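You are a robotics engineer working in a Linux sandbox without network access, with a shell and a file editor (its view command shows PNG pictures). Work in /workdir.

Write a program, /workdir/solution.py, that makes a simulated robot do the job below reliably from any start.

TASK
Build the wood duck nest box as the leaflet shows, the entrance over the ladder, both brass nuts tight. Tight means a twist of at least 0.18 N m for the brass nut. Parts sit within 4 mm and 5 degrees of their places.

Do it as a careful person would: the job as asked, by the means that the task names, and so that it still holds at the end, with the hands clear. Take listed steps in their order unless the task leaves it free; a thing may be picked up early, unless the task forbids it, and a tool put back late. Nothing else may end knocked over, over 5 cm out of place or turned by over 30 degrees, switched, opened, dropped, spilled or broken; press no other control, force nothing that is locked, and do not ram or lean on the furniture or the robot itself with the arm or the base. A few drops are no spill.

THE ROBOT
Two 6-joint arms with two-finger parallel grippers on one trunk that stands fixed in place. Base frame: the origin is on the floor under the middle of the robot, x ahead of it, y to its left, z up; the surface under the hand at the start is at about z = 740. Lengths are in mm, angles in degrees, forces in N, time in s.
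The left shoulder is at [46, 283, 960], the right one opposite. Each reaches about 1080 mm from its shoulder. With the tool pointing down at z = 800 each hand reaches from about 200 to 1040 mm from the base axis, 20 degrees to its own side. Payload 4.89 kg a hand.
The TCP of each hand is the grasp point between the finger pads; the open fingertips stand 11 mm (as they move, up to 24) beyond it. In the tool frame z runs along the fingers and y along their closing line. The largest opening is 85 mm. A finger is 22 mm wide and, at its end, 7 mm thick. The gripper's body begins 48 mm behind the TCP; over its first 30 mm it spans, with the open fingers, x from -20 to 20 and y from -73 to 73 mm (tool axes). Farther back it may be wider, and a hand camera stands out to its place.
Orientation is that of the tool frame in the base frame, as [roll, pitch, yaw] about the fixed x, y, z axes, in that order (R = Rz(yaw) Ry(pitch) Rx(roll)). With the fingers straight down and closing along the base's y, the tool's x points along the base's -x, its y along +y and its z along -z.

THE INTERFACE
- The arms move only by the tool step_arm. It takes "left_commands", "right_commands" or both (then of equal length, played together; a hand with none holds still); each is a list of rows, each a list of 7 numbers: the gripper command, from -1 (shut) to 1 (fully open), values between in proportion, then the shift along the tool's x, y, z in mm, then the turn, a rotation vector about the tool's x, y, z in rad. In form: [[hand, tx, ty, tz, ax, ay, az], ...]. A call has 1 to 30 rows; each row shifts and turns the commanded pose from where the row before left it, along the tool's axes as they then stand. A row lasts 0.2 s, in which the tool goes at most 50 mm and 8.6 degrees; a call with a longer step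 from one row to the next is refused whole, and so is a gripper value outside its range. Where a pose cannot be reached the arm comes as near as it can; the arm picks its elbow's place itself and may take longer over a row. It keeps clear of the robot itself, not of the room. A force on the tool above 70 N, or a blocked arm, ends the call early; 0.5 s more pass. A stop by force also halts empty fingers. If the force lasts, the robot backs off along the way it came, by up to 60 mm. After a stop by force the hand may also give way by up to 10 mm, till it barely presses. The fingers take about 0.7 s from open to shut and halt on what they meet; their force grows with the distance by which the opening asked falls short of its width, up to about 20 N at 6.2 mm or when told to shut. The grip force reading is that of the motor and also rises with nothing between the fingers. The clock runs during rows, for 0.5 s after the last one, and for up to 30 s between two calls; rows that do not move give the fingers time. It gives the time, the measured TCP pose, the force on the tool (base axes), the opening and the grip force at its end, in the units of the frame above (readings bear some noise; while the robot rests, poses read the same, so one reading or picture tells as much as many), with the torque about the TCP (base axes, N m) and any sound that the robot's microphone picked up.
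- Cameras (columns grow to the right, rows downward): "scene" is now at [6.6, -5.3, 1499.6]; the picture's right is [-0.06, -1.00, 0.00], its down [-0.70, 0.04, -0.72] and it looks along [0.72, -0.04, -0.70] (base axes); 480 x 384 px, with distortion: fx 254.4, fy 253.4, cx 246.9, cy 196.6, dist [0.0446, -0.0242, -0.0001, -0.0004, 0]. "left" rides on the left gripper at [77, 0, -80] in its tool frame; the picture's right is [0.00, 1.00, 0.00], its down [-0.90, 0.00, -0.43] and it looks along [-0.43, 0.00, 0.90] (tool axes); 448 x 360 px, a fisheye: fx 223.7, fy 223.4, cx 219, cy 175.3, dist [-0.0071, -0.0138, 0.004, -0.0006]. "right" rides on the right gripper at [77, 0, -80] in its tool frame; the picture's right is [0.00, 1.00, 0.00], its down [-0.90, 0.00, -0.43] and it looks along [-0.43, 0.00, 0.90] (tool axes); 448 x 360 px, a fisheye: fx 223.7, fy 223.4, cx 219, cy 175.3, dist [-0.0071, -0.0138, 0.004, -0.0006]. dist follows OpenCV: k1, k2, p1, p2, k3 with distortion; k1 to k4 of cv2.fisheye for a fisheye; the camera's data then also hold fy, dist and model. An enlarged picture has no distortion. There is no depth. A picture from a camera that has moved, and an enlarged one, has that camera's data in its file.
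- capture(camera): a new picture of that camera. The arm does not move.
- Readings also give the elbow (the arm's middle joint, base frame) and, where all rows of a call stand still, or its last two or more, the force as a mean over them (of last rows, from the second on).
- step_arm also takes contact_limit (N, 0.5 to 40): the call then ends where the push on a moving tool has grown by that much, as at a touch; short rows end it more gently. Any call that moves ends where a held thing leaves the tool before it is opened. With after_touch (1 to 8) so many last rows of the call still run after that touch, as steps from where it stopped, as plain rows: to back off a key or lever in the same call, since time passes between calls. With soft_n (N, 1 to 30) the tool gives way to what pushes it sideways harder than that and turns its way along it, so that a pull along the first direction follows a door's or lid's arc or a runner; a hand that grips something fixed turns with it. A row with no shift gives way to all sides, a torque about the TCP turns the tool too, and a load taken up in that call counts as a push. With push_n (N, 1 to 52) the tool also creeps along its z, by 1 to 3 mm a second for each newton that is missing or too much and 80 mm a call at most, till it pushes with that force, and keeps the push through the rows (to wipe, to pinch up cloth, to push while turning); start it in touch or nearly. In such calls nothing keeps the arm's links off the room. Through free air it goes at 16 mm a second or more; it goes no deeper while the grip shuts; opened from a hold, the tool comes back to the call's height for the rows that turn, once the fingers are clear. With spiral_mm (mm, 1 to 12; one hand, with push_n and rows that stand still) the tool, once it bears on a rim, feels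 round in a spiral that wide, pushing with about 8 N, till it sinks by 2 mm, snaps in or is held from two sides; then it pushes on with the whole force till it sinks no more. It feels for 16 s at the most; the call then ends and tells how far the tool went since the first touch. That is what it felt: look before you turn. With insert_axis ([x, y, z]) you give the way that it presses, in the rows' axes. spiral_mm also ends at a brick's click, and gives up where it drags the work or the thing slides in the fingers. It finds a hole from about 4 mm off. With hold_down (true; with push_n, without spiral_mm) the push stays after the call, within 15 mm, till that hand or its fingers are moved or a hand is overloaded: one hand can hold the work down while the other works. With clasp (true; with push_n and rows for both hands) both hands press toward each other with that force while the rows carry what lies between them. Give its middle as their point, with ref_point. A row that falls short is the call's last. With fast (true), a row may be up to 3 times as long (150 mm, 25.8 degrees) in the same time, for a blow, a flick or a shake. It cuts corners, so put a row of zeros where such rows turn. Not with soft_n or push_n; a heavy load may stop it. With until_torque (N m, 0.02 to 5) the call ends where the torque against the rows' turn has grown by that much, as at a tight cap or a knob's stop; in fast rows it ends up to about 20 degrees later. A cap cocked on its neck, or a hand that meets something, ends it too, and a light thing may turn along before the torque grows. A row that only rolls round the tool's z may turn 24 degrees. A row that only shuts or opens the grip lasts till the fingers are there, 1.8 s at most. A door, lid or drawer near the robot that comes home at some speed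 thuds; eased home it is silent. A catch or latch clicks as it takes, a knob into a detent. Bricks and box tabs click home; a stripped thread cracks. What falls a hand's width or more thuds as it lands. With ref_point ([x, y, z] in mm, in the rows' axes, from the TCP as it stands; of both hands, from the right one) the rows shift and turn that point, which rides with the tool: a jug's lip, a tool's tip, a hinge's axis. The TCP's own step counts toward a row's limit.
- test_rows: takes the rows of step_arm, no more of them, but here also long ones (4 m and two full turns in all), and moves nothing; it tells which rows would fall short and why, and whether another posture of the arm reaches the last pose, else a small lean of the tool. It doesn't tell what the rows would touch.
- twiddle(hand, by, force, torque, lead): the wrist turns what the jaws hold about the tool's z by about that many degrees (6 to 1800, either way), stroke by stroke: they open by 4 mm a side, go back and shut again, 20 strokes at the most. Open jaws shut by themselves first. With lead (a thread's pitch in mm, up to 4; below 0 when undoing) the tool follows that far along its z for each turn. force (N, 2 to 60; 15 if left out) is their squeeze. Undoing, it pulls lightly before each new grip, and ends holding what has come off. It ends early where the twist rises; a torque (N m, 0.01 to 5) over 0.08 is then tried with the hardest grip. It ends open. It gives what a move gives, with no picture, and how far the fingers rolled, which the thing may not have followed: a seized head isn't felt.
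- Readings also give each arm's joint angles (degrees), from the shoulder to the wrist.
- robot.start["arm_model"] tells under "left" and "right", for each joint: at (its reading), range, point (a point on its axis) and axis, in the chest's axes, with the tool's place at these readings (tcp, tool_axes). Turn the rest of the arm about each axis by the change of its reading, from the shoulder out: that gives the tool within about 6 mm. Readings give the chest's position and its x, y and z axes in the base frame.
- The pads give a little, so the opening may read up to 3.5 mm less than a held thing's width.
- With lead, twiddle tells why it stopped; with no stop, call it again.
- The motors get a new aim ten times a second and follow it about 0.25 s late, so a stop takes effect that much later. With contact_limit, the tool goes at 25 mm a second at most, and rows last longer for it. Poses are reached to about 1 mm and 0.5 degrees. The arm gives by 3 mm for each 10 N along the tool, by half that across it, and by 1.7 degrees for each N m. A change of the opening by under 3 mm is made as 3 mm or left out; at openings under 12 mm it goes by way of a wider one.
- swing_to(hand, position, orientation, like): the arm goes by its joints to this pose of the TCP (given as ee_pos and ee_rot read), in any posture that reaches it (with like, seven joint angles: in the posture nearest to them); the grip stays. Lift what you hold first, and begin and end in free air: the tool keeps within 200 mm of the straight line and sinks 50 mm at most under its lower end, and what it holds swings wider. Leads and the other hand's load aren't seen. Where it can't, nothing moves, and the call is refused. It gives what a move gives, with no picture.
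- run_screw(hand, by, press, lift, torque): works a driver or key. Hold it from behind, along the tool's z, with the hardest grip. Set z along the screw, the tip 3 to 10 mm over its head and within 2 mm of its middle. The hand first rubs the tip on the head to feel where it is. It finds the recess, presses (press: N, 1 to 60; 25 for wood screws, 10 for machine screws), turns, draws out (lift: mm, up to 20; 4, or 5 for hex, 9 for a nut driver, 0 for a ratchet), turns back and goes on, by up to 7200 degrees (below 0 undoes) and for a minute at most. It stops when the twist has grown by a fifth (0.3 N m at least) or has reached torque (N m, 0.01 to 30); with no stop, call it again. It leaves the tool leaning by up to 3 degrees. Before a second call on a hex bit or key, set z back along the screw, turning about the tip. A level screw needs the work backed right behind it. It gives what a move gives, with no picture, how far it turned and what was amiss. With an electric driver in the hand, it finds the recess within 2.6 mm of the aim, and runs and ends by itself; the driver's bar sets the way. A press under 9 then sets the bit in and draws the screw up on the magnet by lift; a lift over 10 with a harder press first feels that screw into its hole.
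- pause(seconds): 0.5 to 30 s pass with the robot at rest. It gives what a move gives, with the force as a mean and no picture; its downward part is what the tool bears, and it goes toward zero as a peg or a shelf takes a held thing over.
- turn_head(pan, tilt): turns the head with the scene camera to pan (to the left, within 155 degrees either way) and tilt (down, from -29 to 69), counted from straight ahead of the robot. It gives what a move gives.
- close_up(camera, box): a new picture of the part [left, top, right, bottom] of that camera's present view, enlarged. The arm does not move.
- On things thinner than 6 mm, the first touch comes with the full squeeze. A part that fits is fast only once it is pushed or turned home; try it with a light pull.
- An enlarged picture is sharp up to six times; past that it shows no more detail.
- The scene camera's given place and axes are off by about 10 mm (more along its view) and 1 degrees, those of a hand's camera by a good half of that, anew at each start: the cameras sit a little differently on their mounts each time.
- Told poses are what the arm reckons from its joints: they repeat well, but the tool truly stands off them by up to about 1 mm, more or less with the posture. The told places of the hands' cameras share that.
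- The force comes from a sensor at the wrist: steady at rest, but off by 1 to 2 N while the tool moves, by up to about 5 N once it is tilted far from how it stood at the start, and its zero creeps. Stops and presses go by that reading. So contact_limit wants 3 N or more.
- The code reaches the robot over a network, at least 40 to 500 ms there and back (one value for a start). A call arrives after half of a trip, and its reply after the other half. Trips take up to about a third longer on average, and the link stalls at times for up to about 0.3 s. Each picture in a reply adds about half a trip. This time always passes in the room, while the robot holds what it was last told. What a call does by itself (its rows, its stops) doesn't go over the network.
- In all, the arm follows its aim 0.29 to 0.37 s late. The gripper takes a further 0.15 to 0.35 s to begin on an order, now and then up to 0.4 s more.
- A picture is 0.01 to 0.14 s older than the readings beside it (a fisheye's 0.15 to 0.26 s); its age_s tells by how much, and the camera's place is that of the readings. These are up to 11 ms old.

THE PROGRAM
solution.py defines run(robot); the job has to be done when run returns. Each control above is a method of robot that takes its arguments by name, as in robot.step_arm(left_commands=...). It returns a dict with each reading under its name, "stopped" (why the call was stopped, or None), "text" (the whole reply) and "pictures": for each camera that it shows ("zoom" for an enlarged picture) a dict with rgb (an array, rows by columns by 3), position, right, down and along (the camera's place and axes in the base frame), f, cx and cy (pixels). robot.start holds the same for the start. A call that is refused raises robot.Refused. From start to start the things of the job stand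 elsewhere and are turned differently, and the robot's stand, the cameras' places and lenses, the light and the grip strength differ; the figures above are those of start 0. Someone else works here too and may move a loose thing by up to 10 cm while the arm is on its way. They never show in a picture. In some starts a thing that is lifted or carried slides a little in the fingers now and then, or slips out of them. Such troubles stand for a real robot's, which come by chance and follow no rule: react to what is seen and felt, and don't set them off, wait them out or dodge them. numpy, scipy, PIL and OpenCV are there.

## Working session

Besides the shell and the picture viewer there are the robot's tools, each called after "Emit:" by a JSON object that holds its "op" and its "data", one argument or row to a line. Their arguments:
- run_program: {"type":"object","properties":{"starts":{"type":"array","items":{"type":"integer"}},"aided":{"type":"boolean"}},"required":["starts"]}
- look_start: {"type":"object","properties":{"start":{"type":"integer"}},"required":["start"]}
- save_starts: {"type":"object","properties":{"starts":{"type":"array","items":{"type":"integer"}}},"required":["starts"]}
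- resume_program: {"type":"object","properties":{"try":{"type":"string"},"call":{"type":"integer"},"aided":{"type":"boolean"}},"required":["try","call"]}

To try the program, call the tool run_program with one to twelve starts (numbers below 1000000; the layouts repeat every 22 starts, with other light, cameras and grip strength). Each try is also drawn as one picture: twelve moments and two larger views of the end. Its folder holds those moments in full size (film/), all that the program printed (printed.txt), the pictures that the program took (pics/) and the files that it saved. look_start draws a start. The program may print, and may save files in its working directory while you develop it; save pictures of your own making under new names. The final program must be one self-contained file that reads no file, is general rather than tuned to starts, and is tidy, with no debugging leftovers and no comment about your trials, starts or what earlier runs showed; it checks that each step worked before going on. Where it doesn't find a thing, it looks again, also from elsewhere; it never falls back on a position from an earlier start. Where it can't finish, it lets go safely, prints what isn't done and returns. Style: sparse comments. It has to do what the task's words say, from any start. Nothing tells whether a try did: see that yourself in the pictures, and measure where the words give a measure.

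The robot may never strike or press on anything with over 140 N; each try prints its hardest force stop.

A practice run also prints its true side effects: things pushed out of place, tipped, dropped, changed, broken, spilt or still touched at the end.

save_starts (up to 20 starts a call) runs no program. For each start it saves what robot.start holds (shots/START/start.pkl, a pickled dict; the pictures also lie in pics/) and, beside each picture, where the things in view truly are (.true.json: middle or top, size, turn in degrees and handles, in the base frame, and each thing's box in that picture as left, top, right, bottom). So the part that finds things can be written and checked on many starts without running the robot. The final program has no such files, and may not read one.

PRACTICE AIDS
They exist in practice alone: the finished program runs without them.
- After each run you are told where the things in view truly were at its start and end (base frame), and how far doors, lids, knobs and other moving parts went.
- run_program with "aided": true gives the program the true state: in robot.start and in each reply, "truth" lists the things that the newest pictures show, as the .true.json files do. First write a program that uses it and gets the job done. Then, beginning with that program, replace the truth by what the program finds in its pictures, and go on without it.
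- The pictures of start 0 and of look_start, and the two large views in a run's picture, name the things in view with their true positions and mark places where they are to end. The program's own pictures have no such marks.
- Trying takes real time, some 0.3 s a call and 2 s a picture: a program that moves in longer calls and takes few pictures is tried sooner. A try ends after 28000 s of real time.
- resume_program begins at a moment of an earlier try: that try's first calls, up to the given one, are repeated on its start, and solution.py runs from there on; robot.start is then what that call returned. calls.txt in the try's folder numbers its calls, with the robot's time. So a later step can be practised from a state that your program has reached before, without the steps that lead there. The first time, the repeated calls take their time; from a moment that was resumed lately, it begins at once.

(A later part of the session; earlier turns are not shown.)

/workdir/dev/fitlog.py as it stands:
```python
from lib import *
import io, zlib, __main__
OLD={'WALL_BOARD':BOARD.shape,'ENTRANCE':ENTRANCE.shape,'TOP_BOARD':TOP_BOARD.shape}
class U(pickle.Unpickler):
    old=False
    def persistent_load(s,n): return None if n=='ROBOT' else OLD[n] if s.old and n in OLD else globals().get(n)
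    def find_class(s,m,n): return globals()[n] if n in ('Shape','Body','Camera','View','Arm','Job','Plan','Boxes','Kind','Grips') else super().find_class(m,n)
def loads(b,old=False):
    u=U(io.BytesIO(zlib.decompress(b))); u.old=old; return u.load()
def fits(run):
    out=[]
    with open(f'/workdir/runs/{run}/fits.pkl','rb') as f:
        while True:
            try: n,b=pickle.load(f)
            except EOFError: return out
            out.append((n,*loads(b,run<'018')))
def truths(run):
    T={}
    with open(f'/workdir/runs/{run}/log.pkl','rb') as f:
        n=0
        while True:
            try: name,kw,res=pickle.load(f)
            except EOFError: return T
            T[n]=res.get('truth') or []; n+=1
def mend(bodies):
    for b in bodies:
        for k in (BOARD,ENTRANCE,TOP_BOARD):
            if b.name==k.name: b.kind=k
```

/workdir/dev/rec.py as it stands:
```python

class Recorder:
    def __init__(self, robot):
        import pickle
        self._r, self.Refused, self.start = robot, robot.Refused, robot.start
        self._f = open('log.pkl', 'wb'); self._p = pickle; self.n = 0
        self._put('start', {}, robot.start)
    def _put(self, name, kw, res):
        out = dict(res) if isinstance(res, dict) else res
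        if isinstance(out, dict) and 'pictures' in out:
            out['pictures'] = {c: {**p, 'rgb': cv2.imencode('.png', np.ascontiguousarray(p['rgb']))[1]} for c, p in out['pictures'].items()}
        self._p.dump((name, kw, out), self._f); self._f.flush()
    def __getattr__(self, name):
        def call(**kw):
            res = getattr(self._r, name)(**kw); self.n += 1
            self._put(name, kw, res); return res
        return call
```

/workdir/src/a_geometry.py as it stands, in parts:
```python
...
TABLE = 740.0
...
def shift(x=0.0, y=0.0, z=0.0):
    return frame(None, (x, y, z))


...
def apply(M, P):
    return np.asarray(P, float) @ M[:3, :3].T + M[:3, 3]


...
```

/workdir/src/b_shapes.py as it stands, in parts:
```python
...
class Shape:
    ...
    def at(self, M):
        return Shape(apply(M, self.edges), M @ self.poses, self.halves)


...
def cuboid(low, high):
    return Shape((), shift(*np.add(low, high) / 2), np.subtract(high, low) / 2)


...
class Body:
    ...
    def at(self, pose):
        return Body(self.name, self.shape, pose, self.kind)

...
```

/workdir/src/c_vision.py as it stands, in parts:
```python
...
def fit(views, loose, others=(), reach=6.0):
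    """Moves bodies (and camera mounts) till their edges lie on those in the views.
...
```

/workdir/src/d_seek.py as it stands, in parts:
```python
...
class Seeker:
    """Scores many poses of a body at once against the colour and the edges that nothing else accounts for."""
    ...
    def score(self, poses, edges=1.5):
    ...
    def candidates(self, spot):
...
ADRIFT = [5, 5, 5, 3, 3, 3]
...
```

```bash
cd /workdir/runs; for r in 018* 019*; do grep -a -B2 -A1 'not seen in its place' $r/printed.txt | grep -v '^--\|not seen' | cut -c1-150 | sed "s/^/${r:9} /"; done | grep -v '^47'; sed -n '/ 16[0-9] == /,/ 200 /p' 019_start66/printed.txt | cut -c1-170 | head -24
```

```text
46  209   seat True [0.0 -0.9 4.6 -0.2 -0.2 -0.0] box [679.9 65.6 740.0] -0.3
46  212    fit wall board [0.5 0.1 -0.6 0.0 -0.1 0.0] 0.95/216
46  219   SEEK wall board True spot [584 67 1053] middle [584.4 66.1 1089.0] 90 x [0.01 1.00 0.00] z [-0.02 -0.00 1.00]
48  282   seat True [0.8 0.5 4.4 -0.1 -0.5 0.0] box [683.7 113.4 740.0] -0.3
48  285    fit top board [1.0 -0.3 -0.4 0.0 -0.0 -0.3] 0.85/159
48  293   SEEK top board True spot [685 16 1108] middle [683.5 17.5 1128.6] -1 x [1.00 -0.01 -0.01] z [0.01 -0.03 1.00]
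51   82   seat True [0.6 -0.4 1.8 -0.6 -0.3 0.4] box [680.9 -2.3 740.0] -0.2
51   85    fit wall board [-0.1 -0.2 0.0 -0.2 0.0 0.2] 0.41/169
51   91   SEEK wall board True spot [681 95 778] middle [681.4 94.1 814.1] -0 x [1.00 -0.01 0.00] z [-0.00 -0.04 1.00]
54  110   seat True [2.7 0.1 5.0 -0.2 -1.2 0.2] box [683.4 -0.7 740.0] 0.7
54  113    fit wall board [0.9 0.3 -0.3 -0.1 0.0 0.2] 0.88/146
54  119   SEEK wall board True spot [585 2 833] middle [585.4 -1.4 869.8] 91 x [-0.02 1.00 -0.01] z [-0.01 0.01 1.00]
54  167   seat True [-1.7 2.1 1.5 -0.3 -0.1 -0.9] box [683.4 -0.7 740.0] 0.7
54  170    fit wall board [0.4 -0.3 -0.0 -0.1 0.0 0.4] 0.90/149
54  176   SEEK wall board True spot [584 -4 943] middle [584.2 -4.6 979.7] 90 x [-0.01 1.00 -0.00] z [-0.01 0.00 1.00]
66  172   seat True [-1.9 -5.7 0.0 0.4 -0.3 -0.5] box [681.9 -2.9 740.0] 0.7
66  175    fit wall board [-0.0 0.2 0.1 -0.0 0.0 -0.1] 0.90/133
66  181   SEEK wall board True spot [681 -105 888] middle [680.6 -105.2 923.6] -0 x [1.00 -0.00 -0.00] z [0.00 -0.02 1.00]
 161 == 10 back wall 2  t=385 real=50262
 164    fit wall board [-0.8 -0.1 0.0 -0.0 0.0 -0.0] 0.85/173
 167   took wall board WALL_GRIPS right at [739.1 -292.5 749.0] 0 [0.00 0.00 1.00] grip [-11.0 0.0 105.5] [0.00 0.00 -1.00] off [0.4 0.0 0.2 -0.3 -0.0 0.2] gap 14.8
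 169    fit wall board [-0.6 -0.7 0.1 -0.6 -0.3 0.0] 0.91/175
 169    fit floor [0.4 1.5 -0.0 -0.0 -0.0 -0.3] 0.66/504
 171    step_arm right {'contact_limit': 6} [671.1 -99.3 998.1] F [0.1 0.8 -2.4] gap 15.2 -> CONTACT | 
 172    step_arm right {'push_n': 8, 'spiral_mm': 4} [668.5 -105.4 974.0] F [0.3 0.5 5.8] gap 14.8 -> None | clock: 425.4 left_ee_pos: [480.2, 620.3, 1130.0] left_ee_rot:
 172   seat True [-1.9 -5.7 0.0 0.4 -0.3 -0.5] box [681.9 -2.9 740.0] 0.7
 175    fit wall board [-0.0 0.2 0.1 -0.0 0.0 -0.1] 0.90/133
the wall board is not seen in its place: trying again
 181   SEEK wall board True spot [681 -105 888] middle [680.6 -105.2 923.6] -0 x [1.00 -0.00 -0.00] z [0.00 -0.02 1.00]
 183    fit wall board [-0.4 -0.1 0.3 -0.2 -0.2 -0.1] 0.93/178
 186   took wall board WALL_GRIPS right at [680.1 -104.4 868.9] -0 [-0.00 -0.01 1.00] grip [-11.0 0.0 105.5] [0.00 0.00 -1.00] off [0.0 0.0 -1.0 0.3 -0.1 0.1] gap 15.2
 187    step_arm right {} [669.5 -107.0 1090.3] F [-0.8 -0.1 -0.7] gap 0.0 -> stopped in row 6 (right hand): the held thing left the tool; the commanded pose is now the m
the wall board slipped out of the right hand: trying again
 193   SEEK wall board True spot [680 -105 888] middle [682.1 -104.3 923.7] -0 x [1.00 -0.00 -0.00] z [0.00 -0.01 1.00]
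 195    fit wall board [-0.5 -0.2 0.2 -0.3 -0.4 -0.0] 0.96/175
 198   took wall board WALL_GRIPS right at [681.5 -103.8 868.9] -0 [-0.01 -0.01 1.00] grip [-11.0 0.0 105.5] [0.00 0.00 -1.00] off [-0.3 -0.0 -0.6 0.1 -0.3 0.4] gap 15.2
 200    fit wall board [-1.1 -0.6 -0.5 -0.1 -0.0 0.1] 0.88/176
```

```bash
cd /workdir/dev; cat > x.py <<'E'
from fitlog import *
for a in sys.argv[1:]:
    run,n=a.split(':')
    views,body,others,area,spot=loads(open(f'../runs/{run}/seek{n}.bin','rb').read())
    near, far, right, left = area
    table = Body("table", cuboid((near, right, -60), (far, left, 0)), shift(z=TABLE))
    seeker=Seeker(views, body, others, table); print(a)
    for pose in [body.pose]+seeker.candidates(spot):
        t=body.at(pose); share,count=fit(views,{t:ADRIFT},others,reach=6)[t]
        print('  ',apply(pose,t.centre).round(),'->',apply(t.pose,t.centre).round(1),t.pose[:3,2].round(2),'%.2f %d score %.2f'%(share,count,seeker.score(t.pose[None])[0]))
E
python x.py 019_start58:552 019_start58:576
```

```text
019_start58:552
   [766. 234. 759.] -> [765.6 234.4 760.9] [-0.03 -0.99  0.1 ] 0.68 259 score 1.20
   [765. 232. 761.] -> [765.5 232.1 760.9] [-0.01  0.34 -0.94] 0.53 347 score 1.16
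   [765. 233. 762.] -> [765.6 232.8 763.6] [ 0.02  0.37 -0.93] 0.51 344 score 1.11
   [764. 232. 766.] -> [763.8 232.4 766.2] [ 0.69  0.08 -0.72] 0.56 346 score 1.23
   [763. 233. 768.] -> [762.5 232.4 767.3] [ 0.81 -0.07 -0.59] 0.56 337 score 1.21
   [765. 232. 761.] -> [766.9 230.7 758.7] [-0.01 -0.32  0.95] 0.49 244 score 0.70
   [765. 232. 761.] -> [766.9 230.6 758.7] [-0.02 -0.32  0.95] 0.50 249 score 0.32
   [765. 233. 762.] -> [766.9 230.9 758.8] [-0.02 -0.33  0.94] 0.54 242 score 0.75
   [765. 233. 762.] -> [766.6 231.7 759.5] [-0.02 -0.35  0.94] 0.51 245 score 0.31
019_start58:576
   [766. 234. 761.] -> [766.3 234.6 762.1] [ 0.   -1.    0.09] 0.67 256 score 1.08
   [764. 232. 766.] -> [763.6 231.9 764.7] [ 0.68  0.01 -0.73] 0.56 344 score 1.21
   [765. 232. 763.] -> [765.7 231.9 762.9] [ 0.03  0.51 -0.86] 0.50 323 score 1.15
   [766. 232. 761.] -> [765.9 232.  763. ] [ 0.1   0.29 -0.95] 0.55 355 score 1.13
   [765. 230. 756.] -> [765.3 229.3 755.3] [ 0.01  0.33 -0.94] 0.47 324 score 1.10
   [764. 232. 766.] -> [764.1 230.9 764.9] [-0.7  -0.04  0.71] 0.38 241 score 0.59
   [764. 232. 766.] -> [764.2 230.6 764.5] [-0.71 -0.03  0.71] 0.42 241 score 0.19
   [765. 232. 763.] -> [766.8 231.8 758.6] [-0.01 -0.5   0.87] 0.48 228 score 0.71
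   [765. 232. 763.] -> [766.8 231.7 758.6] [-0.01 -0.49  0.87] 0.47 228 score 0.38
```

```bash
cd /workdir; ls; wc -l src/*.py; ls runs | tail -15; cat dev/build.sh; cat dev/mk.py
```

```text
dev
pics
runs
shots
solution.py
src
src_bak_0340
start0
   95 src/a_geometry.py
  177 src/b_shapes.py
  267 src/c_vision.py
  154 src/d_finding.py
  156 src/d_seek.py
  146 src/e_arms.py
  179 src/f_rig.py
   91 src/g_grips.py
  292 src/h_bench.py
  460 src/i_job.py
 2017 total
018_start53
018_start54
018_start55
019_start56
019_start57
019_start58
019_start59
019_start60
019_start61
019_start62
019_start63
019_start66
019_start67
019_start68
019_start69
#!/bin/bash
# usage: build.sh [extra files...]  -> /workdir/solution.py
cd /workdir; cat src/[a-y]_*.py "$@" > solution.py; python -c "import ast;ast.parse(open('solution.py').read())"; wc -l solution.py
"""mk.py LAST [run step] [-q] [NAME=value ...] : development solution.py; prints the call to resume at"""
import sys, glob, base64, os
quick='-q' in sys.argv; argv=[a for a in sys.argv if a!='-q' and '=' not in a]; sets=[a for a in sys.argv if '=' in a]
last=int(argv[1]); cp=''
if len(argv)>2:
    b=open(f'/workdir/runs/{argv[2]}/check{argv[3]}.bin','rb').read(); cp=base64.b64encode(b).decode()
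    print([l.strip() for l in open(f'/workdir/runs/{argv[2]}/printed.txt') if f'== {argv[3]} ' in l])
s=''.join(open(f).read() for f in sorted(glob.glob('/workdir/src/[a-y]_*.py'))+['/workdir/dev/rec.py','/workdir/dev/dbg.py'])
s+=f'LAST={last}\nQUICK={quick}\nCHECKPOINT={cp!r}\nDROPS=0\nSEED=0\nDROP_STEPS=range(99)\n'+'\n'.join(sets)+'\n'+open('/workdir/dev/hook.py').read()
compile(s,'solution.py','exec'); open('/workdir/solution.py','w').write(s)
```

```bash
cd /workdir; cat src/i_job.py
```

```text
# ---------------------------------------------------------------- the job

TIGHT = 0.3  # N m
LEAD_IN = 5.0  # height over the batten at which a nut meets the thread


def either_way(place):
    return [place, place @ rot("z", 180)]


class Job(Bench):
    """The box's axes are the floor's: the ladder and the entrance are on its +y side."""

    def __init__(self, robot):
        super().__init__(robot)
        self.box, self.nearer, self.nuts, self.studs = None, None, {}, {}

    def steps(self):
        yield "finding the parts", self.begin
        yield "the ladder", self.ladder
        yield "bringing the floor within reach", lambda: self.slide(self.site())
        yield "standing the ladder upright", self.plumb
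        yield "bringing the roof within reach", self.gather
        for layer in range(3):
            for hand in ("left", "right"):
                name = "front" if hand == "left" else "back"
                yield f"{name} wall {layer + 1}", functools.partial(self.wall, hand, layer)
            for hand in ("right", "left"):
                yield f"a side wall {layer + 1}", functools.partial(self.side_wall, hand, layer)
        for hand in HANDS:
            yield f"the {hand} top board", functools.partial(self.top_board, hand)
        for side in (1, -1):
            yield "a roof half", functools.partial(self.roof, side)
        yield "the batten", self.batten
        for hand in ("right", "left"):
            yield f"the {hand} nut", functools.partial(self.nut, hand)

    # -- making room

    def begin(self):
        self.survey()
        self.box, = self.parts(FLOOR)
        self.nearer = HANDS[int(self.lane[1, 3] < 0)]
        self.nuts = dict(zip(HANDS, sorted(self.parts(NUT), key=lambda nut: -nut.pose[1, 3])))

    def put_aside(self, hand):
        """Takes a nut out of the lane, to lie beyond the rack on the side of the arm that will screw it on."""
        nut, y = self.nuts[hand], self.lane[1, 3]
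        stud = apply(self.site(), (0, SIDE[hand] * WALL, 0))

        def plan():
            for side in np.copysign(1, stud[1]) * np.array([1, -1]):
                bounds = sorted(y + side * d for d in (520, 640))
                spots = self.free_spots(nut, NUT.half, (self.area[0] + 50, 900, *bounds), [0], 8)[:4]
                goals = [spot @ rot("z", yaw) for spot in spots for yaw in (0, 90, 180, 270)]
                chosen = self.plan(nut, NUT_GRIPS, goals)
                if chosen:
                    return chosen
            return None

        def attempt():
            if abs(nut.pose[1, 3] - y) < 250:
                chosen = self.with_room(plan) if nut.level else self.bring_near(nut, plan)
                self.take(nut, chosen)
                self.set_down(chosen.hand, chosen.goal)

        try:
            self.persist(nut, attempt)
        except Unseen as why:
            print(f"{why}: it may show once the racks are empty")
            self.things.remove(nut)
        except GiveUp as why:
            print(f"{why}: it stays where it lies for now")

    def with_room(self, plan):
        """Gives the plan; where there is none, first slides the floor to where there is one."""
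        chosen, start = plan(), self.box.pose
        if chosen:
            return chosen
        poses = [self.lane @ flat(x, y, 0, yaw) for x in (120, 160, 200, 240) for y in (0, -30, 30)
                 for yaw in (0, 90, -90, 180)]
        for pose in sorted(poses, key=lambda p: np.dot(apart(start, p), (1, 2))):
            self.box.pose = pose
            chosen = plan()
            self.box.pose = start
            if chosen and self.slideway(pose) is not None:
                self.slide(pose)
                break
        chosen = plan()
        if chosen is None:
            raise Failed("no grip is within reach")
        return chosen

    def slideway(self, goal):
        """Poses by which the floor can slide to the goal, or None."""
        start = self.box.pose
        turn = wrap(yaw_of(goal) - yaw_of(start))
        yaws = yaw_of(start) + np.linspace(0, turn, 2 + int(abs(turn) / 6))
        spots = apply(self.lane, grid((-80, 330, -100, 101), 0, 10))
        poses = np.array([rot("z", yaw) for yaw in yaws]) + np.zeros(spots.shape[:2] + (1, 1, 1))
        poses[..., :3, 3] = spots[:, :, None]
        obstacles = self.obstacles([self.box, self.table])
        free = np.array([Boxes.of(solid(125, 125, 0, 74), row.reshape(-1, 4, 4)).distance(obstacles) for row in poses])
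        free = free.reshape(poses.shape[:3])
        cells, poses, free = np.argwhere(free > 3), poses[free > 3], free[free > 3]
        tree = cKDTree(cells)
        graph = tree.sparse_distance_matrix(tree, 1.8, output_type="coo_matrix")
        graph.data *= 1 + (14 / free[graph.col]) ** 2
        first, last = (int((np.linalg.norm(poses[:, :2, 3] - M[:2, 3], axis=1) + 15 * np.abs(cells[:, 2] - k)).argmin())
                       for M, k in ((start, 0), (goal, len(yaws) - 1)))
        nodes = shortest(graph, first, last)
        if nodes is None or apart(poses[first], start)[0] > 25 or apart(poses[last], goal)[0] > 25:
            return None
        way = np.r_[[[*start[:3, 3], yaws[0]]], np.c_[poses[nodes, :3, 3], yaws[cells[nodes, 2]]], [[*goal[:3, 3], yaws[-1]]]]
        for _ in range(3):
            way[1:-1] = (way[:-2] + way[1:-1] + way[2:]) / 3
        return np.array([flat(*pose) for pose in way])

    def haul(self, path):
        """The grip that takes the floor furthest along the path, and the poses that it covers."""
        own, obstacles = Boxes.of(self.box.shape, np.eye(4)), self.obstacles([self.box, self.table])
        options, opening = [], FLOOR_GRIPS.opening
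        for hand in HANDS:
            costs = FLOOR_GRIPS.costs + self.access(hand, path[0] @ FLOOR_GRIPS.poses, HOVER, opening, obstacles)
            for grip, cost in zip(FLOOR_GRIPS.poses[costs < np.inf], costs[costs < np.inf]):
                tools = path @ grip
                room = np.minimum(*(self.arms[hand].joints(shift(z=z) @ tools)[1] for z in (0, HOVER)))
                options.append((np.r_[room > 5, False].argmin() - 1.5 * cost, hand, grip, cost, room))
        best, merit = None, -np.inf
        for hope, hand, grip, cost, room in sorted(options, key=lambda option: -option[0]):
            if hope <= merit:
                break
            bulk = self.bulk(hand, path @ grip, opening)
            count = np.r_[(room > 5) & (bulk.distance(obstacles) > 8) & (bulk.within(path).distance(own) > 6), False].argmin()
            if count > 1 and count - 1.5 * cost > merit:
                best, merit = Plan(hand, FLOOR_GRIPS, grip, path[:count]), count - 1.5 * cost
        return best

    def slide(self, goal):
        def attempt():
            path = self.slideway(goal)
            plan = None if path is None else self.haul(path)
            if plan is None:
                raise Failed("the floor can't be slid into place")
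            self.take(self.box, plan)
            stopped = self.play(plan.hand, paced(plan.goal @ self.held[plan.hand][1], 14, 4), rest=1)
            self.put_down(plan.hand)
            if stopped:
                raise Missing("the floor was held up")
            self.confirm(plan.hand, self.box)

        for _ in range(8):
            distance, angle = apart(self.box.pose, goal)
            if distance < 7 and angle < 3:
                return
            self.persist(self.box, attempt)
        raise Failed("the floor does not follow the hand")

    def site(self):
        y = self.lane[1, 3]
        return flat(self.area[0] + 115, y - np.clip(0.4 * y, 0, 36), TABLE, 0)

    def bring_near(self, body, plan):
        """Gives the plan; where there is none, first lays or stands the body where there is one."""
        for _ in range(6):
            chosen = plan()
            if chosen:
                return chosen
            standing = functools.partial(self.relay, body, either_side_up(body.kind), plan)
            relay = standing()
            if not relay and body.kind.colour in ("cedar", "brass"):
                relay = self.relay(body, tipped(body.kind), standing)
            if relay:
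                self.take(body, relay)
                self.set_down(relay.hand, relay.goal)
            else:
                self.draw(body)
        raise Failed(f"the {body.name} can't be brought to its place")

    def relay(self, body, attitudes, plan):
        """A way to put the body down at a place from which the plan works, or None."""
        start, goals, tried = body.pose, self.places(body, attitudes), set()
        if body.kind is NUT and not self.parts(ROOF):
            goals += [self.box.pose @ flat(-105, 0, RIDGE + 12, yaw) for yaw in range(0, 360, 60)]
        options = [option for grips in HOLDS[body.name] for option in self.plans(body, grips, goals, margin=1)]
        for _, relay in sorted(options, key=lambda option: option[0] + apart(option[1].goal, self.lane)[0] / 150):
            spot = (*relay.goal[:2, 3].round(), round(yaw_of(relay.goal)) % (body.kind.period or 1))
            if spot in tried or len(tried) >= 60:
                continue
            tried.add(spot)
            body.pose = relay.goal
            body.face_up()
            works, body.pose = plan(), start
            if works and self.route(relay.hand, raised(start @ relay.grip, HOVER), shift(z=35) @ relay.goal @ relay.grip,
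                                    relay.grips.width, (body, relay.grip), self.obstacles([body])):
                return relay
        return None

    def ease(self, body, obstacles):
        """The cost of getting hold of the body, or at least of pressing on it."""
        return min((grips.costs + self.access(hand, body.pose @ grips.poses, HOVER, grips.opening, obstacles)).min(initial=np.inf)
                   for hand in HANDS for grips in HOLDS[body.name] + [presses(body)])

    def gather(self):
        """Draws out the parts that the finished box would put out of reach."""
        boards = [board for rack in self.racks.values() for board in rack.boards]
        tower = Boxes.of(solid(125, 125, 0, RIDGE + STUD), self.box.pose)

        def attempt(body):
            for _ in range(3):
                later = Boxes.join([self.obstacles([body, self.table] + boards), tower])
                if self.ease(body, later) < np.inf or self.ease(body, self.obstacles([body, self.table])) == np.inf:
                    return
                self.draw(body, later)

        for part in self.parts(ROOF) + self.parts(BATTEN):
            self.persist(part, functools.partial(attempt, part))

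    def draw(self, body, later=None):
        """Presses on a flat part and draws it to where it is easier to get at, now or among the later obstacles."""
        obstacles, touches, best = self.obstacles([body, self.table]), presses(body), (np.inf,)
        tools = body.pose @ touches.poses
        first = {hand: touches.costs + self.access(hand, tools, 30, touches.opening, obstacles) for hand in HANDS}
        for x, y in itertools.product(range(0, -161, -40), range(-200, 201, 50)):
            way = between(np.eye(4), shift(x, y), 8)
            free = Boxes.of(body.shape, way @ body.pose).distance(obstacles)
            if math.hypot(x, y) < 30 or free.min() < min(free[0] - 0.5, 12) or free[-1] < 12:
                continue
            after = min(self.ease(body.at(way[-1] @ body.pose), later or obstacles), 40) + (math.hypot(x, y) + x) / 80
            for hand in HANDS:
                total = after + first[hand] + np.max(
                    [self.access(hand, M @ tools, 30, touches.opening, obstacles) for M in way[2::2]], axis=0)
                if total.min(initial=np.inf) < best[0]:
                    best = total.min(), hand, touches.poses[total.argmin()], way[-1]
        if best[0] == np.inf:
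            raise Failed(f"the {body.name} is out of reach")
        _, hand, touch, move = best
        self.call_up(hand)
        self.go(hand, shift(z=30) @ body.pose @ touch, touches.opening)
        self.confirm(hand, body)
        self.line(hand, shift(z=-6) @ body.pose @ touch, 10, contact_limit=5)
        self.press(hand, 8)
        self.line(hand, move @ self.tool(hand), 6, push_n=8, insert_axis=self.downward(hand))
        body.pose = move @ body.pose
        self.line(hand, shift(z=30) @ self.tool(hand), 20)
        self.line(hand, shift(z=30) @ body.pose @ touch, 20, rest=1)
        self.confirm(hand, body)

    # -- building

    def downward(self, hand):
        return [float(v) for v in -self.tool(hand)[2, :3]]

    def press(self, hand, force, **options):
        return self.play(hand, [self.tool(hand)], rest=3, push_n=force, insert_axis=self.downward(hand), **options)

    def sight(self, view):
        """Where the box shows in the view; its known place follows while it is bare, or if it has been moved."""
        others = [b for b in self.things if b is not self.box]
        for extent in (0, 104):
            shown = self.box.at(self.box.pose)
            if extent:
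                sweep(view, shown, others, x=steps(extent, 4), y=steps(extent, 4), yaw=steps(4, 2))
            share, count = fit([view], {shown: [2, 2, 0, 0, 0, 0.7]}, others, reach=4)[shown]
            moved = np.dot(apart(shown.pose, self.box.pose), (1, 2)) > 4.5
            if share > 0.6 and count > 150 and moved or share > 0.5 and self.box.shape is FLOOR.shape:
                self.box.pose = shown.pose
            if share > 0.45 or count < 150:
                return shown.pose if apart(shown.pose, self.box.pose)[0] < 3 else self.box.pose
        return self.box.pose

    def seat(self, hand, goal, entry, spiral):
        """Lowers the held part from the height where it enters; tells whether it went home."""
        body, grip = self.held[hand]
        self.line(hand, shift(z=entry + 6) @ goal @ grip, 10, rest=1)
        self.line(hand, shift(z=-5) @ goal @ grip, 10, contact_limit=6)
        home = goal[2, 3] + min(6, entry / 2)
        if body.pose[2, 3] > home:
            self.press(hand, 8, spiral_mm=spiral)
        elif body.pose[2, 3] > goal[2, 3] + 2.5:
            self.press(hand, 8)
        if body.pose[2, 3] > home:
            return False
        body.pose = shift(z=goal[2, 3] - body.pose[2, 3]) @ body.pose
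        self.held[hand] = body, inv(body.pose) @ self.tool(hand)
        return True

    def fit_in(self, hand, place, entry, lift, aside):
        """Carries the held part beside its place, measures both and lowers it home."""
        body = self.held[hand][0]
        for trust, spiral in ((1 if body.kind is NUT else 0.5, 4), (1, 6), (0, 8), (0.5, 10)):
            known, over = self.box.pose, shift(*aside) @ self.box.pose @ place
            self.go(hand, over @ self.held[hand][1], by=[raised(self.tool(hand), lift)])
            shown = self.sight(self.measure(hand))
            goal = between(self.box.pose, shown, [trust])[0] @ place
            if apart(known, self.box.pose)[0] < 12 and self.seat(hand, goal, entry, spiral):
                return
            lift = max(over[2, 3] - body.pose[2, 3], 0)
        raise Failed(f"the {body.name} does not go home")

    def offset(self, body, places):
        """The place that the body sits in and how it lies off it (box axes), or None."""
        pose = inv(self.box.pose) @ body.pose
        place = min(places, key=lambda p: apart(p, pose)[1])
        middle = apply(place, body.centre)
        off = pose @ inv(place)
        moved = apply(off, middle) - middle
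        if np.linalg.norm(moved) > (9 if body.kind is LADDER else 3.5) or apart(place, pose)[1] > 5:
            return None
        return place, shift(*middle) @ flat(*moved[:2], 0, yaw_of(off)) @ shift(*-middle)

    def install(self, body, grips, places, entry, lift=HOVER, aside=(0, 0)):
        """Makes the body part of the box, in one of the places (box axes); gives how it lies off that."""
        def plan():
            return self.plan(body, grips, [self.box.pose @ p for p in places], lift, max(entry + 15, HOVER))

        def attempt():
            if self.offset(body, places):
                return
            chosen = self.with_room(plan) if body.kind is LADDER and body.level else self.bring_near(body, plan)
            hand, place = chosen.hand, inv(self.box.pose) @ chosen.goal
            self.take(body, chosen)
            self.fit_in(hand, place, entry, lift, (*aside, entry + 15))
            self.release(hand)
            spread = [1.5, 1.5, 0.7, 0.5, 0.3, 0.5]
            share = fit([self.look(hand, WHOLE)], {body: spread}, self.things, reach=4)[body][0]
            if share < 0.55 or not self.offset(body, places):
                raise Missing(f"the {body.name} is not seen in its place")

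        self.persist(body, attempt)
        place, off = self.offset(body, places)
        self.things.remove(body)
        self.box.shape += body.shape.at(place if body.kind is LADDER else off @ place)
        return off

    def ladder(self):
        for hand in sorted(HANDS, key=lambda h: abs(self.nuts[h].pose[1, 3] - self.lane[1, 3])):
            self.put_aside(hand)
        self.install(self.parts(LADDER)[0], LADDER_GRIPS, [place @ ON_END for place in either_way(FOOT)], 25)

    def plumb(self):
        """The ladder can come to rest leaning in its socket; a pinch across its top rights it."""
        plan = self.plan(self.box, PLUMB_GRIPS, [self.box.pose])
        if plan is None:
            raise Failed("the ladder's top is out of reach")
        hand, self.ajar[plan.hand] = plan.hand, PLUMB_GRIPS.opening
        self.call_up(hand)
        self.go(hand, shift(z=HOVER) @ self.box.pose @ plan.grip, PLUMB_GRIPS.opening)
        for _ in range(4):
            view, floor = self.look(hand, WHOLE), Body.of(FLOOR, self.box.pose)
            ladder = Body("ladder", STANDING, floor.pose @ FOOT)
            sweep(view, ladder, [floor], roll=steps(5, 0.5))
            found = fit([view], {ladder: [1, 1, 0, 2, 0.3, 0.5], floor: [2, 2, 0, 0, 0, 1]}, reach=3)
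            if found[floor][0] > 0.6:
                self.box.pose = between(self.box.pose, floor.pose, [0.5])[0]
            middle = apply(inv(floor.pose @ FOOT) @ ladder.pose, 100 * UP)
            if found[ladder][0] > 0.5 and abs(middle[1]) < 2.2:
                return
            if not self.line(hand, floor.pose @ plan.grip, 10, rest=1, contact_limit=4):
                self.grip(hand, 0)
            self.release(hand)
        raise Failed("the ladder does not stand upright")

    def next_board(self, hand, kind):
        return next(b for b in self.racks[hand].boards if b in self.things and b.kind is kind)

    def wall(self, hand, layer):
        board = self.next_board(hand, ENTRANCE if (hand, layer) == ("left", 2) else BOARD)
        place = shift(0, SIDE[hand] * WALL, PLATE + layer * HEIGHT)
        self.install(board, WALL_GRIPS, either_way(place), 55, HEIGHT + 15, (0, 18 * SIDE[hand]))

    def side_wall(self, hand, layer):
        place = flat(WALL if hand == self.nearer else -WALL, 0, PLATE + (layer + 0.5) * HEIGHT, 90)
        self.install(self.next_board(hand, BOARD), WALL_GRIPS, either_way(place), 55, HEIGHT + 15, (-18, 0))

    def top_board(self, hand):
        board, place = self.next_board(hand, TOP_BOARD), shift(0, SIDE[hand] * WALL, PLATE + 3 * HEIGHT)
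        off = self.install(board, TOP_GRIPS, either_way(place), 55, 70, (0, 18 * SIDE[hand]))
        self.studs[hand] = (off @ place)[:2, 3]

    def onto_pegs(self, body, grips, place, entry, aside=(0, 0)):
        """Installs a part where the top boards truly stand, and learns from it where their studs are."""
        front, back = self.studs["left"], self.studs["right"]
        crown = flat(*(front + back) / 2, 0, math.degrees(math.atan2(back[0] - front[0], front[1] - back[1])))
        off = self.install(body, grips, either_way(crown @ place), entry, HOVER, aside)
        for hand in HANDS:
            self.studs[hand] = (self.studs[hand] + (off @ crown @ shift(y=SIDE[hand] * WALL))[:2, 3]) / 2

    def roof(self, side):
        half = max(self.parts(ROOF), key=lambda roof: SIDE[self.nearer] * roof.pose[1, 3])
        self.onto_pegs(half, ROOF_GRIPS, flat(side * DOWEL, 0, RIDGE, 90), 18, (10 * side, 0))

    def batten(self):
        self.onto_pegs(self.parts(BATTEN)[0], BATTEN_GRIPS, flat(0, 0, RIDGE + 12, 90), 25)

    def nut(self, side):
        nut, thread = self.nuts[side], shift(*self.studs[side], RIDGE + 24 + LEAD_IN)
        if nut not in self.things:
            self.things.append(self.search(nut, nut.pose))

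        def plan():
            return self.plan(nut, UPRIGHT_GRIPS, [self.box.pose @ thread @ rot("z", a) for a in range(0, 360, 60)], drop=16)

        def attempt():
            chosen = self.bring_near(nut, plan)
            hand, place, tool = chosen.hand, inv(self.box.pose) @ chosen.goal, chosen.goal @ chosen.grip
            inward = unit((self.arms[hand].base - tool[:3, 3]) * (1, 1, 0))
            self.take(nut, chosen)
            self.fit_in(hand, place, 8, HOVER, 8 * inward - 26 * tool[:3, 0] + 20 * UP)
            self.tighten(hand, chosen.grip)

        self.persist(nut, attempt)
        self.things.remove(nut)
        self.box.shape += nut.shape.at(shift(z=-LEAD_IN) @ thread)

    def tighten(self, hand, grip):
        """Takes a fresh grip on the nut that sits on its stud, and runs it down."""
        nut, self.held[hand] = self.held[hand][0], None
        self.grip(hand, self.ajar[hand])
        self.line(hand, levelled(nut.pose, nut.pose[2, 3]) @ grip, 10, rest=1, contact_limit=4)
        turned, tight = 0, False
        for _ in range(6):
            tight = "torque asked" in str(self.call("twiddle", hand=hand, by=1800, lead=1, torque=TIGHT))
            turned += self.state.get("fingers rolled", 0)
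            if tight or self.gap(hand) < 10:
                break
        cocked = tight and turned < 720
        if cocked:
            self.call("twiddle", hand=hand, by=-turned - 180, lead=-1)
        self.release(hand, shift(z=22) @ self.tool(hand))
        if cocked or not tight:
            raise Missing("the nut did not run down its thread")

    def clear_hands(self):
        for hand in HANDS:
            with contextlib.suppress(Failed):
                if self.held[hand]:
                    self.put_down(hand)
            with contextlib.suppress(Failed):
                if self.held[hand]:
                    self.line(hand, shift(z=TABLE - self.tool(hand)[2, 3]) @ self.tool(hand), 10, contact_limit=4)
                    self.release(hand)
            with contextlib.suppress(Failed):
                self.park(hand)


def run(robot):
    job = Job(robot)
    to_do = list(job.steps())
    try:
        while to_do:
            to_do[0][1]()
            to_do.pop(0)
    except Failed as why:
        print(f"Stopped: {why}. Not done: {', '.join(name for name, _ in to_do)}.")
    else:
        print("The nest box is built and both nuts are tight.")
    job.clear_hands()
```

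```bash
cd /workdir; cat src/d_seek.py
```

```text
# ---------------------------------------------------------------- finding a part in any attitude

class Seeker:
    """Scores many poses of a body at once against the colour and the edges that nothing else accounts for."""

    def __init__(self, views, body, others, table):
        self.views, self.body, self.others, self.random = views, body, others, np.random.default_rng(0)
        self.centre, self.size = body.centre, np.ptp(body.shape.edges, axis=(0, 1)) / 2
        self.solids, self.ground = (Boxes.join([Boxes.of(b.shape, b.pose) for b in others + [table] if b.name != but])
                                    for but in ("rack", "leaflet"))
        self.sample_shape()
        self.maps = [self.evidence(view, table) for view in views]

    def sample_shape(self, count=120):
        """Points on the faces and edges, and the area or length that each shows toward all sides."""
        shape, random = self.body.shape, self.random
        areas = 8 * shape.halves.prod(1, keepdims=True) / shape.halves
        box, axis = np.divmod(random.choice(areas.size, count, p=areas.ravel() / areas.sum()), 3)
        normals = np.eye(3)[axis] * (-1.0) ** np.arange(count)[:, None]
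        P = np.where(normals == 0, random.uniform(-1, 1, (count, 3)), normals) * shape.halves[box]
        self.faces = (shape.poses[box, :3, :3] @ P[..., None])[..., 0] + shape.poses[box, :3, 3]
        normals = (shape.poses[box, :3, :3] @ normals[..., None])[..., 0]
        runs = shape.edges[:, 1] - shape.edges[:, 0]
        total = np.r_[0, np.cumsum(np.linalg.norm(runs, axis=1))]
        at = np.interp((np.arange(count) + 0.5) / count * total[-1], total, np.arange(len(total)))
        self.edges = shape.edges[at.astype(int), 0] + (at % 1)[:, None] * runs[at.astype(int)]
        self.along = unit(runs[at.astype(int)])
        k = np.arange(200) + 0.5
        z = 1 - k / 100
        self.sides = np.c_[np.sqrt(1 - z * z) * np.cos(2.4 * k), np.sqrt(1 - z * z) * np.sin(2.4 * k), z]
        P = np.tile(np.r_[self.faces, self.edges], (len(k), 1))
        free = first_hit(P, np.repeat(self.sides, 2 * count, axis=0), [self.body.at(np.eye(4))]) == np.inf
        free = free.reshape(len(k), 2, count)
        area, length = np.maximum(self.sides @ normals.T, 0) * free[:, 0], free[:, 1] * 1.0
        self.area, self.length = area / area.sum(1).mean(), length / length.sum(1).mean()

    def evidence(self, view, table):
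        """Images of the depth of the known things, of the gain for covering a pixel and of the stray edges."""
        h, w = view.rgb.shape[:2]
        uv = np.stack(np.meshgrid(np.arange(w), np.arange(h)), -1)
        coarse = uv[1::3, 1::3].reshape(-1, 2)
        rays = np.c_[(coarse - view.centre) / view.focal, np.ones(len(coarse))] @ view.pose[:3, :3].T

        def depth(bodies):
            hits = np.minimum(first_hit(view.pose[:3, 3], rays, bodies, 0), 9999).reshape(uv[1::3, 1::3].shape[:2])
            return cv2.resize(hits.astype(np.float32), (w, h), interpolation=cv2.INTER_NEAREST)

        alike = [b for b in self.others if b.kind and (b.kind.colour == self.body.kind.colour or b.kind is FLOOR)]
        new = ~view.covered(uv, alike) & (depth([table]) < 9999)
        gain = np.where(coloured(view, uv, self.body.kind.colour), new * 1.0, -1.0).astype(np.float32)
        stray = np.ones((h, w), np.uint8)
        for other in self.others:
            if len(other.shape.edges):
                for point in view.project(apply(other.pose, edge_points(view, other, self.others, 2.0)[0])):
                    cv2.circle(stray, np.round(point).astype(int).tolist(), 2, 0, -1)
        return depth(self.others + view.own), gain, view.slopes * stray[..., None]

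    def blur(self, pixels):
        self.blurred = [(cv2.dilate(depth, np.ones((3, 3))), cv2.GaussianBlur(gain, (0, 0), pixels),
                         cv2.GaussianBlur(slopes, (0, 0), pixels) * pixels ** 0.5) for depth, gain, slopes in self.maps]

    def shown(self, view, depth, Q):
        uv = view.pixels(Q)
        return uv, pick(depth, uv, cv2.INTER_NEAREST) > Q[..., 2] - 4

    def score(self, poses, edges=1.5):
        total = np.zeros(len(poses))
        for view, (depth, gain, slopes) in zip(self.views, self.blurred):
            for k in range(0, len(poses), 1000):
                M = inv(view.pose) @ poses[k:k + 1000]
                turn, place = M[:, :3, :3].transpose(0, 2, 1), M[:, None, :3, 3]
                side = (-(turn @ (self.centre @ turn + place[:, 0])[..., None])[..., 0] @ self.sides.T).argmax(1)
                uv, shown = self.shown(view, depth, self.faces @ turn + place)
                total[k:k + 1000] += (pick(gain, uv) * shown * self.area[side]).sum(1)
                if edges:
                    Q = self.edges @ turn + place
                    uv, shown = self.shown(view, depth, Q)
                    run = unit(view.pixels(Q + self.along @ turn) - uv)
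                    found = (pick(slopes, uv) * across(run[..., ::-1] * (1, -1))).sum(2)
                    total[k:k + 1000] += edges * ((found - 0.12) * shown * self.length[side]).sum(1)
        return total / len(self.views)

    def sunk(self, poses):
        """How deep the body would stick in the other things."""
        return np.maximum(-Boxes.of(self.body.shape, poses).distance(self.solids), 0)

    def rests(self, pose):
        return self.sunk(pose[None])[0] < 11 and Boxes.of(self.body.shape, pose[None]).distance(self.ground)[0] < 6

    def scatter(self, spot, count=24000):
        """Poses all round the spot, most where the views show the colour."""
        P = spot * (1, 1, 0) + self.random.uniform((-260, -260, TABLE), (260, 260, TABLE + 460), (400, 1000, 3))
        odds = np.exp(-(P[..., 2] - TABLE) / 150)
        for view, (depth, gain, _) in zip(self.views, self.blurred):
            uv, shown = self.shown(view, depth, apply(inv(view.pose), P))
            odds *= np.where(shown, np.exp(2 * pick(gain, uv)), 0.3)
        poses = np.tile(np.eye(4), (count, 1, 1))
        poses[:, :3, :3] = Rotation.from_quat(self.random.normal(size=(count, 4))).as_matrix()
        poses[:, :3, 3] = self.random.choice(P.reshape(-1, 3), count, p=odds.ravel() / odds.sum())
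        return poses @ shift(*-self.centre)

    def climb(self, poses, step, tries):
        """Replaces each pose by the best of some near it."""
        arms = np.sqrt((self.size ** 2).sum() - self.size ** 2)
        spread = np.r_[1, 1, 1, np.degrees(1.3 / arms)] * step * min(1, self.size.max() / 40)
        moves = self.random.normal(size=(tries, 6)) * spread * self.random.uniform(0.15, 1, (tries, 1))
        moves[0] = 0
        near = poses[:, None] @ (shift(*self.centre) @ twists(moves) @ shift(*-self.centre))
        scores = self.score(near.reshape(-1, 4, 4)).reshape(len(poses), tries)
        return near[np.arange(len(poses)), scores.argmax(1)], scores.max(1)

    def distinct(self, poses, scores, count):
        """The best poses, leaving out those that fill much the same space as a better one."""
        poses = poses[np.argsort(-scores)]
        R = poses[:, :3, :3]
        marks = np.c_[R @ self.centre + poses[:, :3, 3], (R * self.size @ R.transpose(0, 2, 1)).reshape(-1, 9)]
        twins = cKDTree(marks).query_pairs(self.size.max() / 12, output_type="ndarray")
        return np.delete(poses, twins[:, 1], axis=0)[:count]

    def candidates(self, spot):
        self.blur(6)
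        poses = self.scatter(spot)
        poses = self.distinct(poses, self.score(poses, 0), 240)
        for step, pixels, keep in ((24, 6, 120), (16, 4, 60), (10, 3, 30), (6, 2, 12), (3, 1.2, 4)):
            self.blur(pixels)
            for _ in range(3):
                poses, scores = self.climb(poses, step, 4000 // len(poses))
            poses = self.distinct(poses, scores - np.maximum(self.sunk(poses) - step / 2, 0) / 50, keep)
        flips = [shift(*self.centre) @ rot(axis, 180) @ shift(*-self.centre) for axis in "xy"]
        return list(poses) + [pose @ flip for pose in poses[:2] for flip in flips if not self.body.kind.middle]


ADRIFT = [5, 5, 5, 3, 3, 3]


def seek(views, body, others, area, spot):
    """Moves the body to the pose near the spot, in any attitude, that the views bear out; tells if there is one."""
    near, far, right, left = area
    table = Body("table", cuboid((near, right, -60), (far, left, 0)), shift(z=TABLE))
    seeker, lying = Seeker(views, body, others, table), find(views, area, body.kind, others)
    best, merit = None, 0.08
    for pose in [body.pose] + ([lying.pose] if lying else []) + seeker.candidates(spot):
        trial = body.at(pose)
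        share, count = fit(views, {trial: ADRIFT}, others, reach=6)[trial]
        trial.face_up()
        if trial.pose[2, 2] > math.cos(7 / body.kind.half[0]) and abs(trial.pose[2, 3] - TABLE) < 4.5:
            trial.pose = levelled(trial.pose @ shift(*body.centre), TABLE)
            share, count = fit(views, {trial: LYING}, others, reach=3)[trial]
        score = seeker.score(trial.pose[None])[0] * share
        if share > 0.58 and count > 20 and score > merit and seeker.rests(trial.pose):
            best, merit = trial.pose, score
    if best is not None:
        body.pose = best
    return best is not None
```

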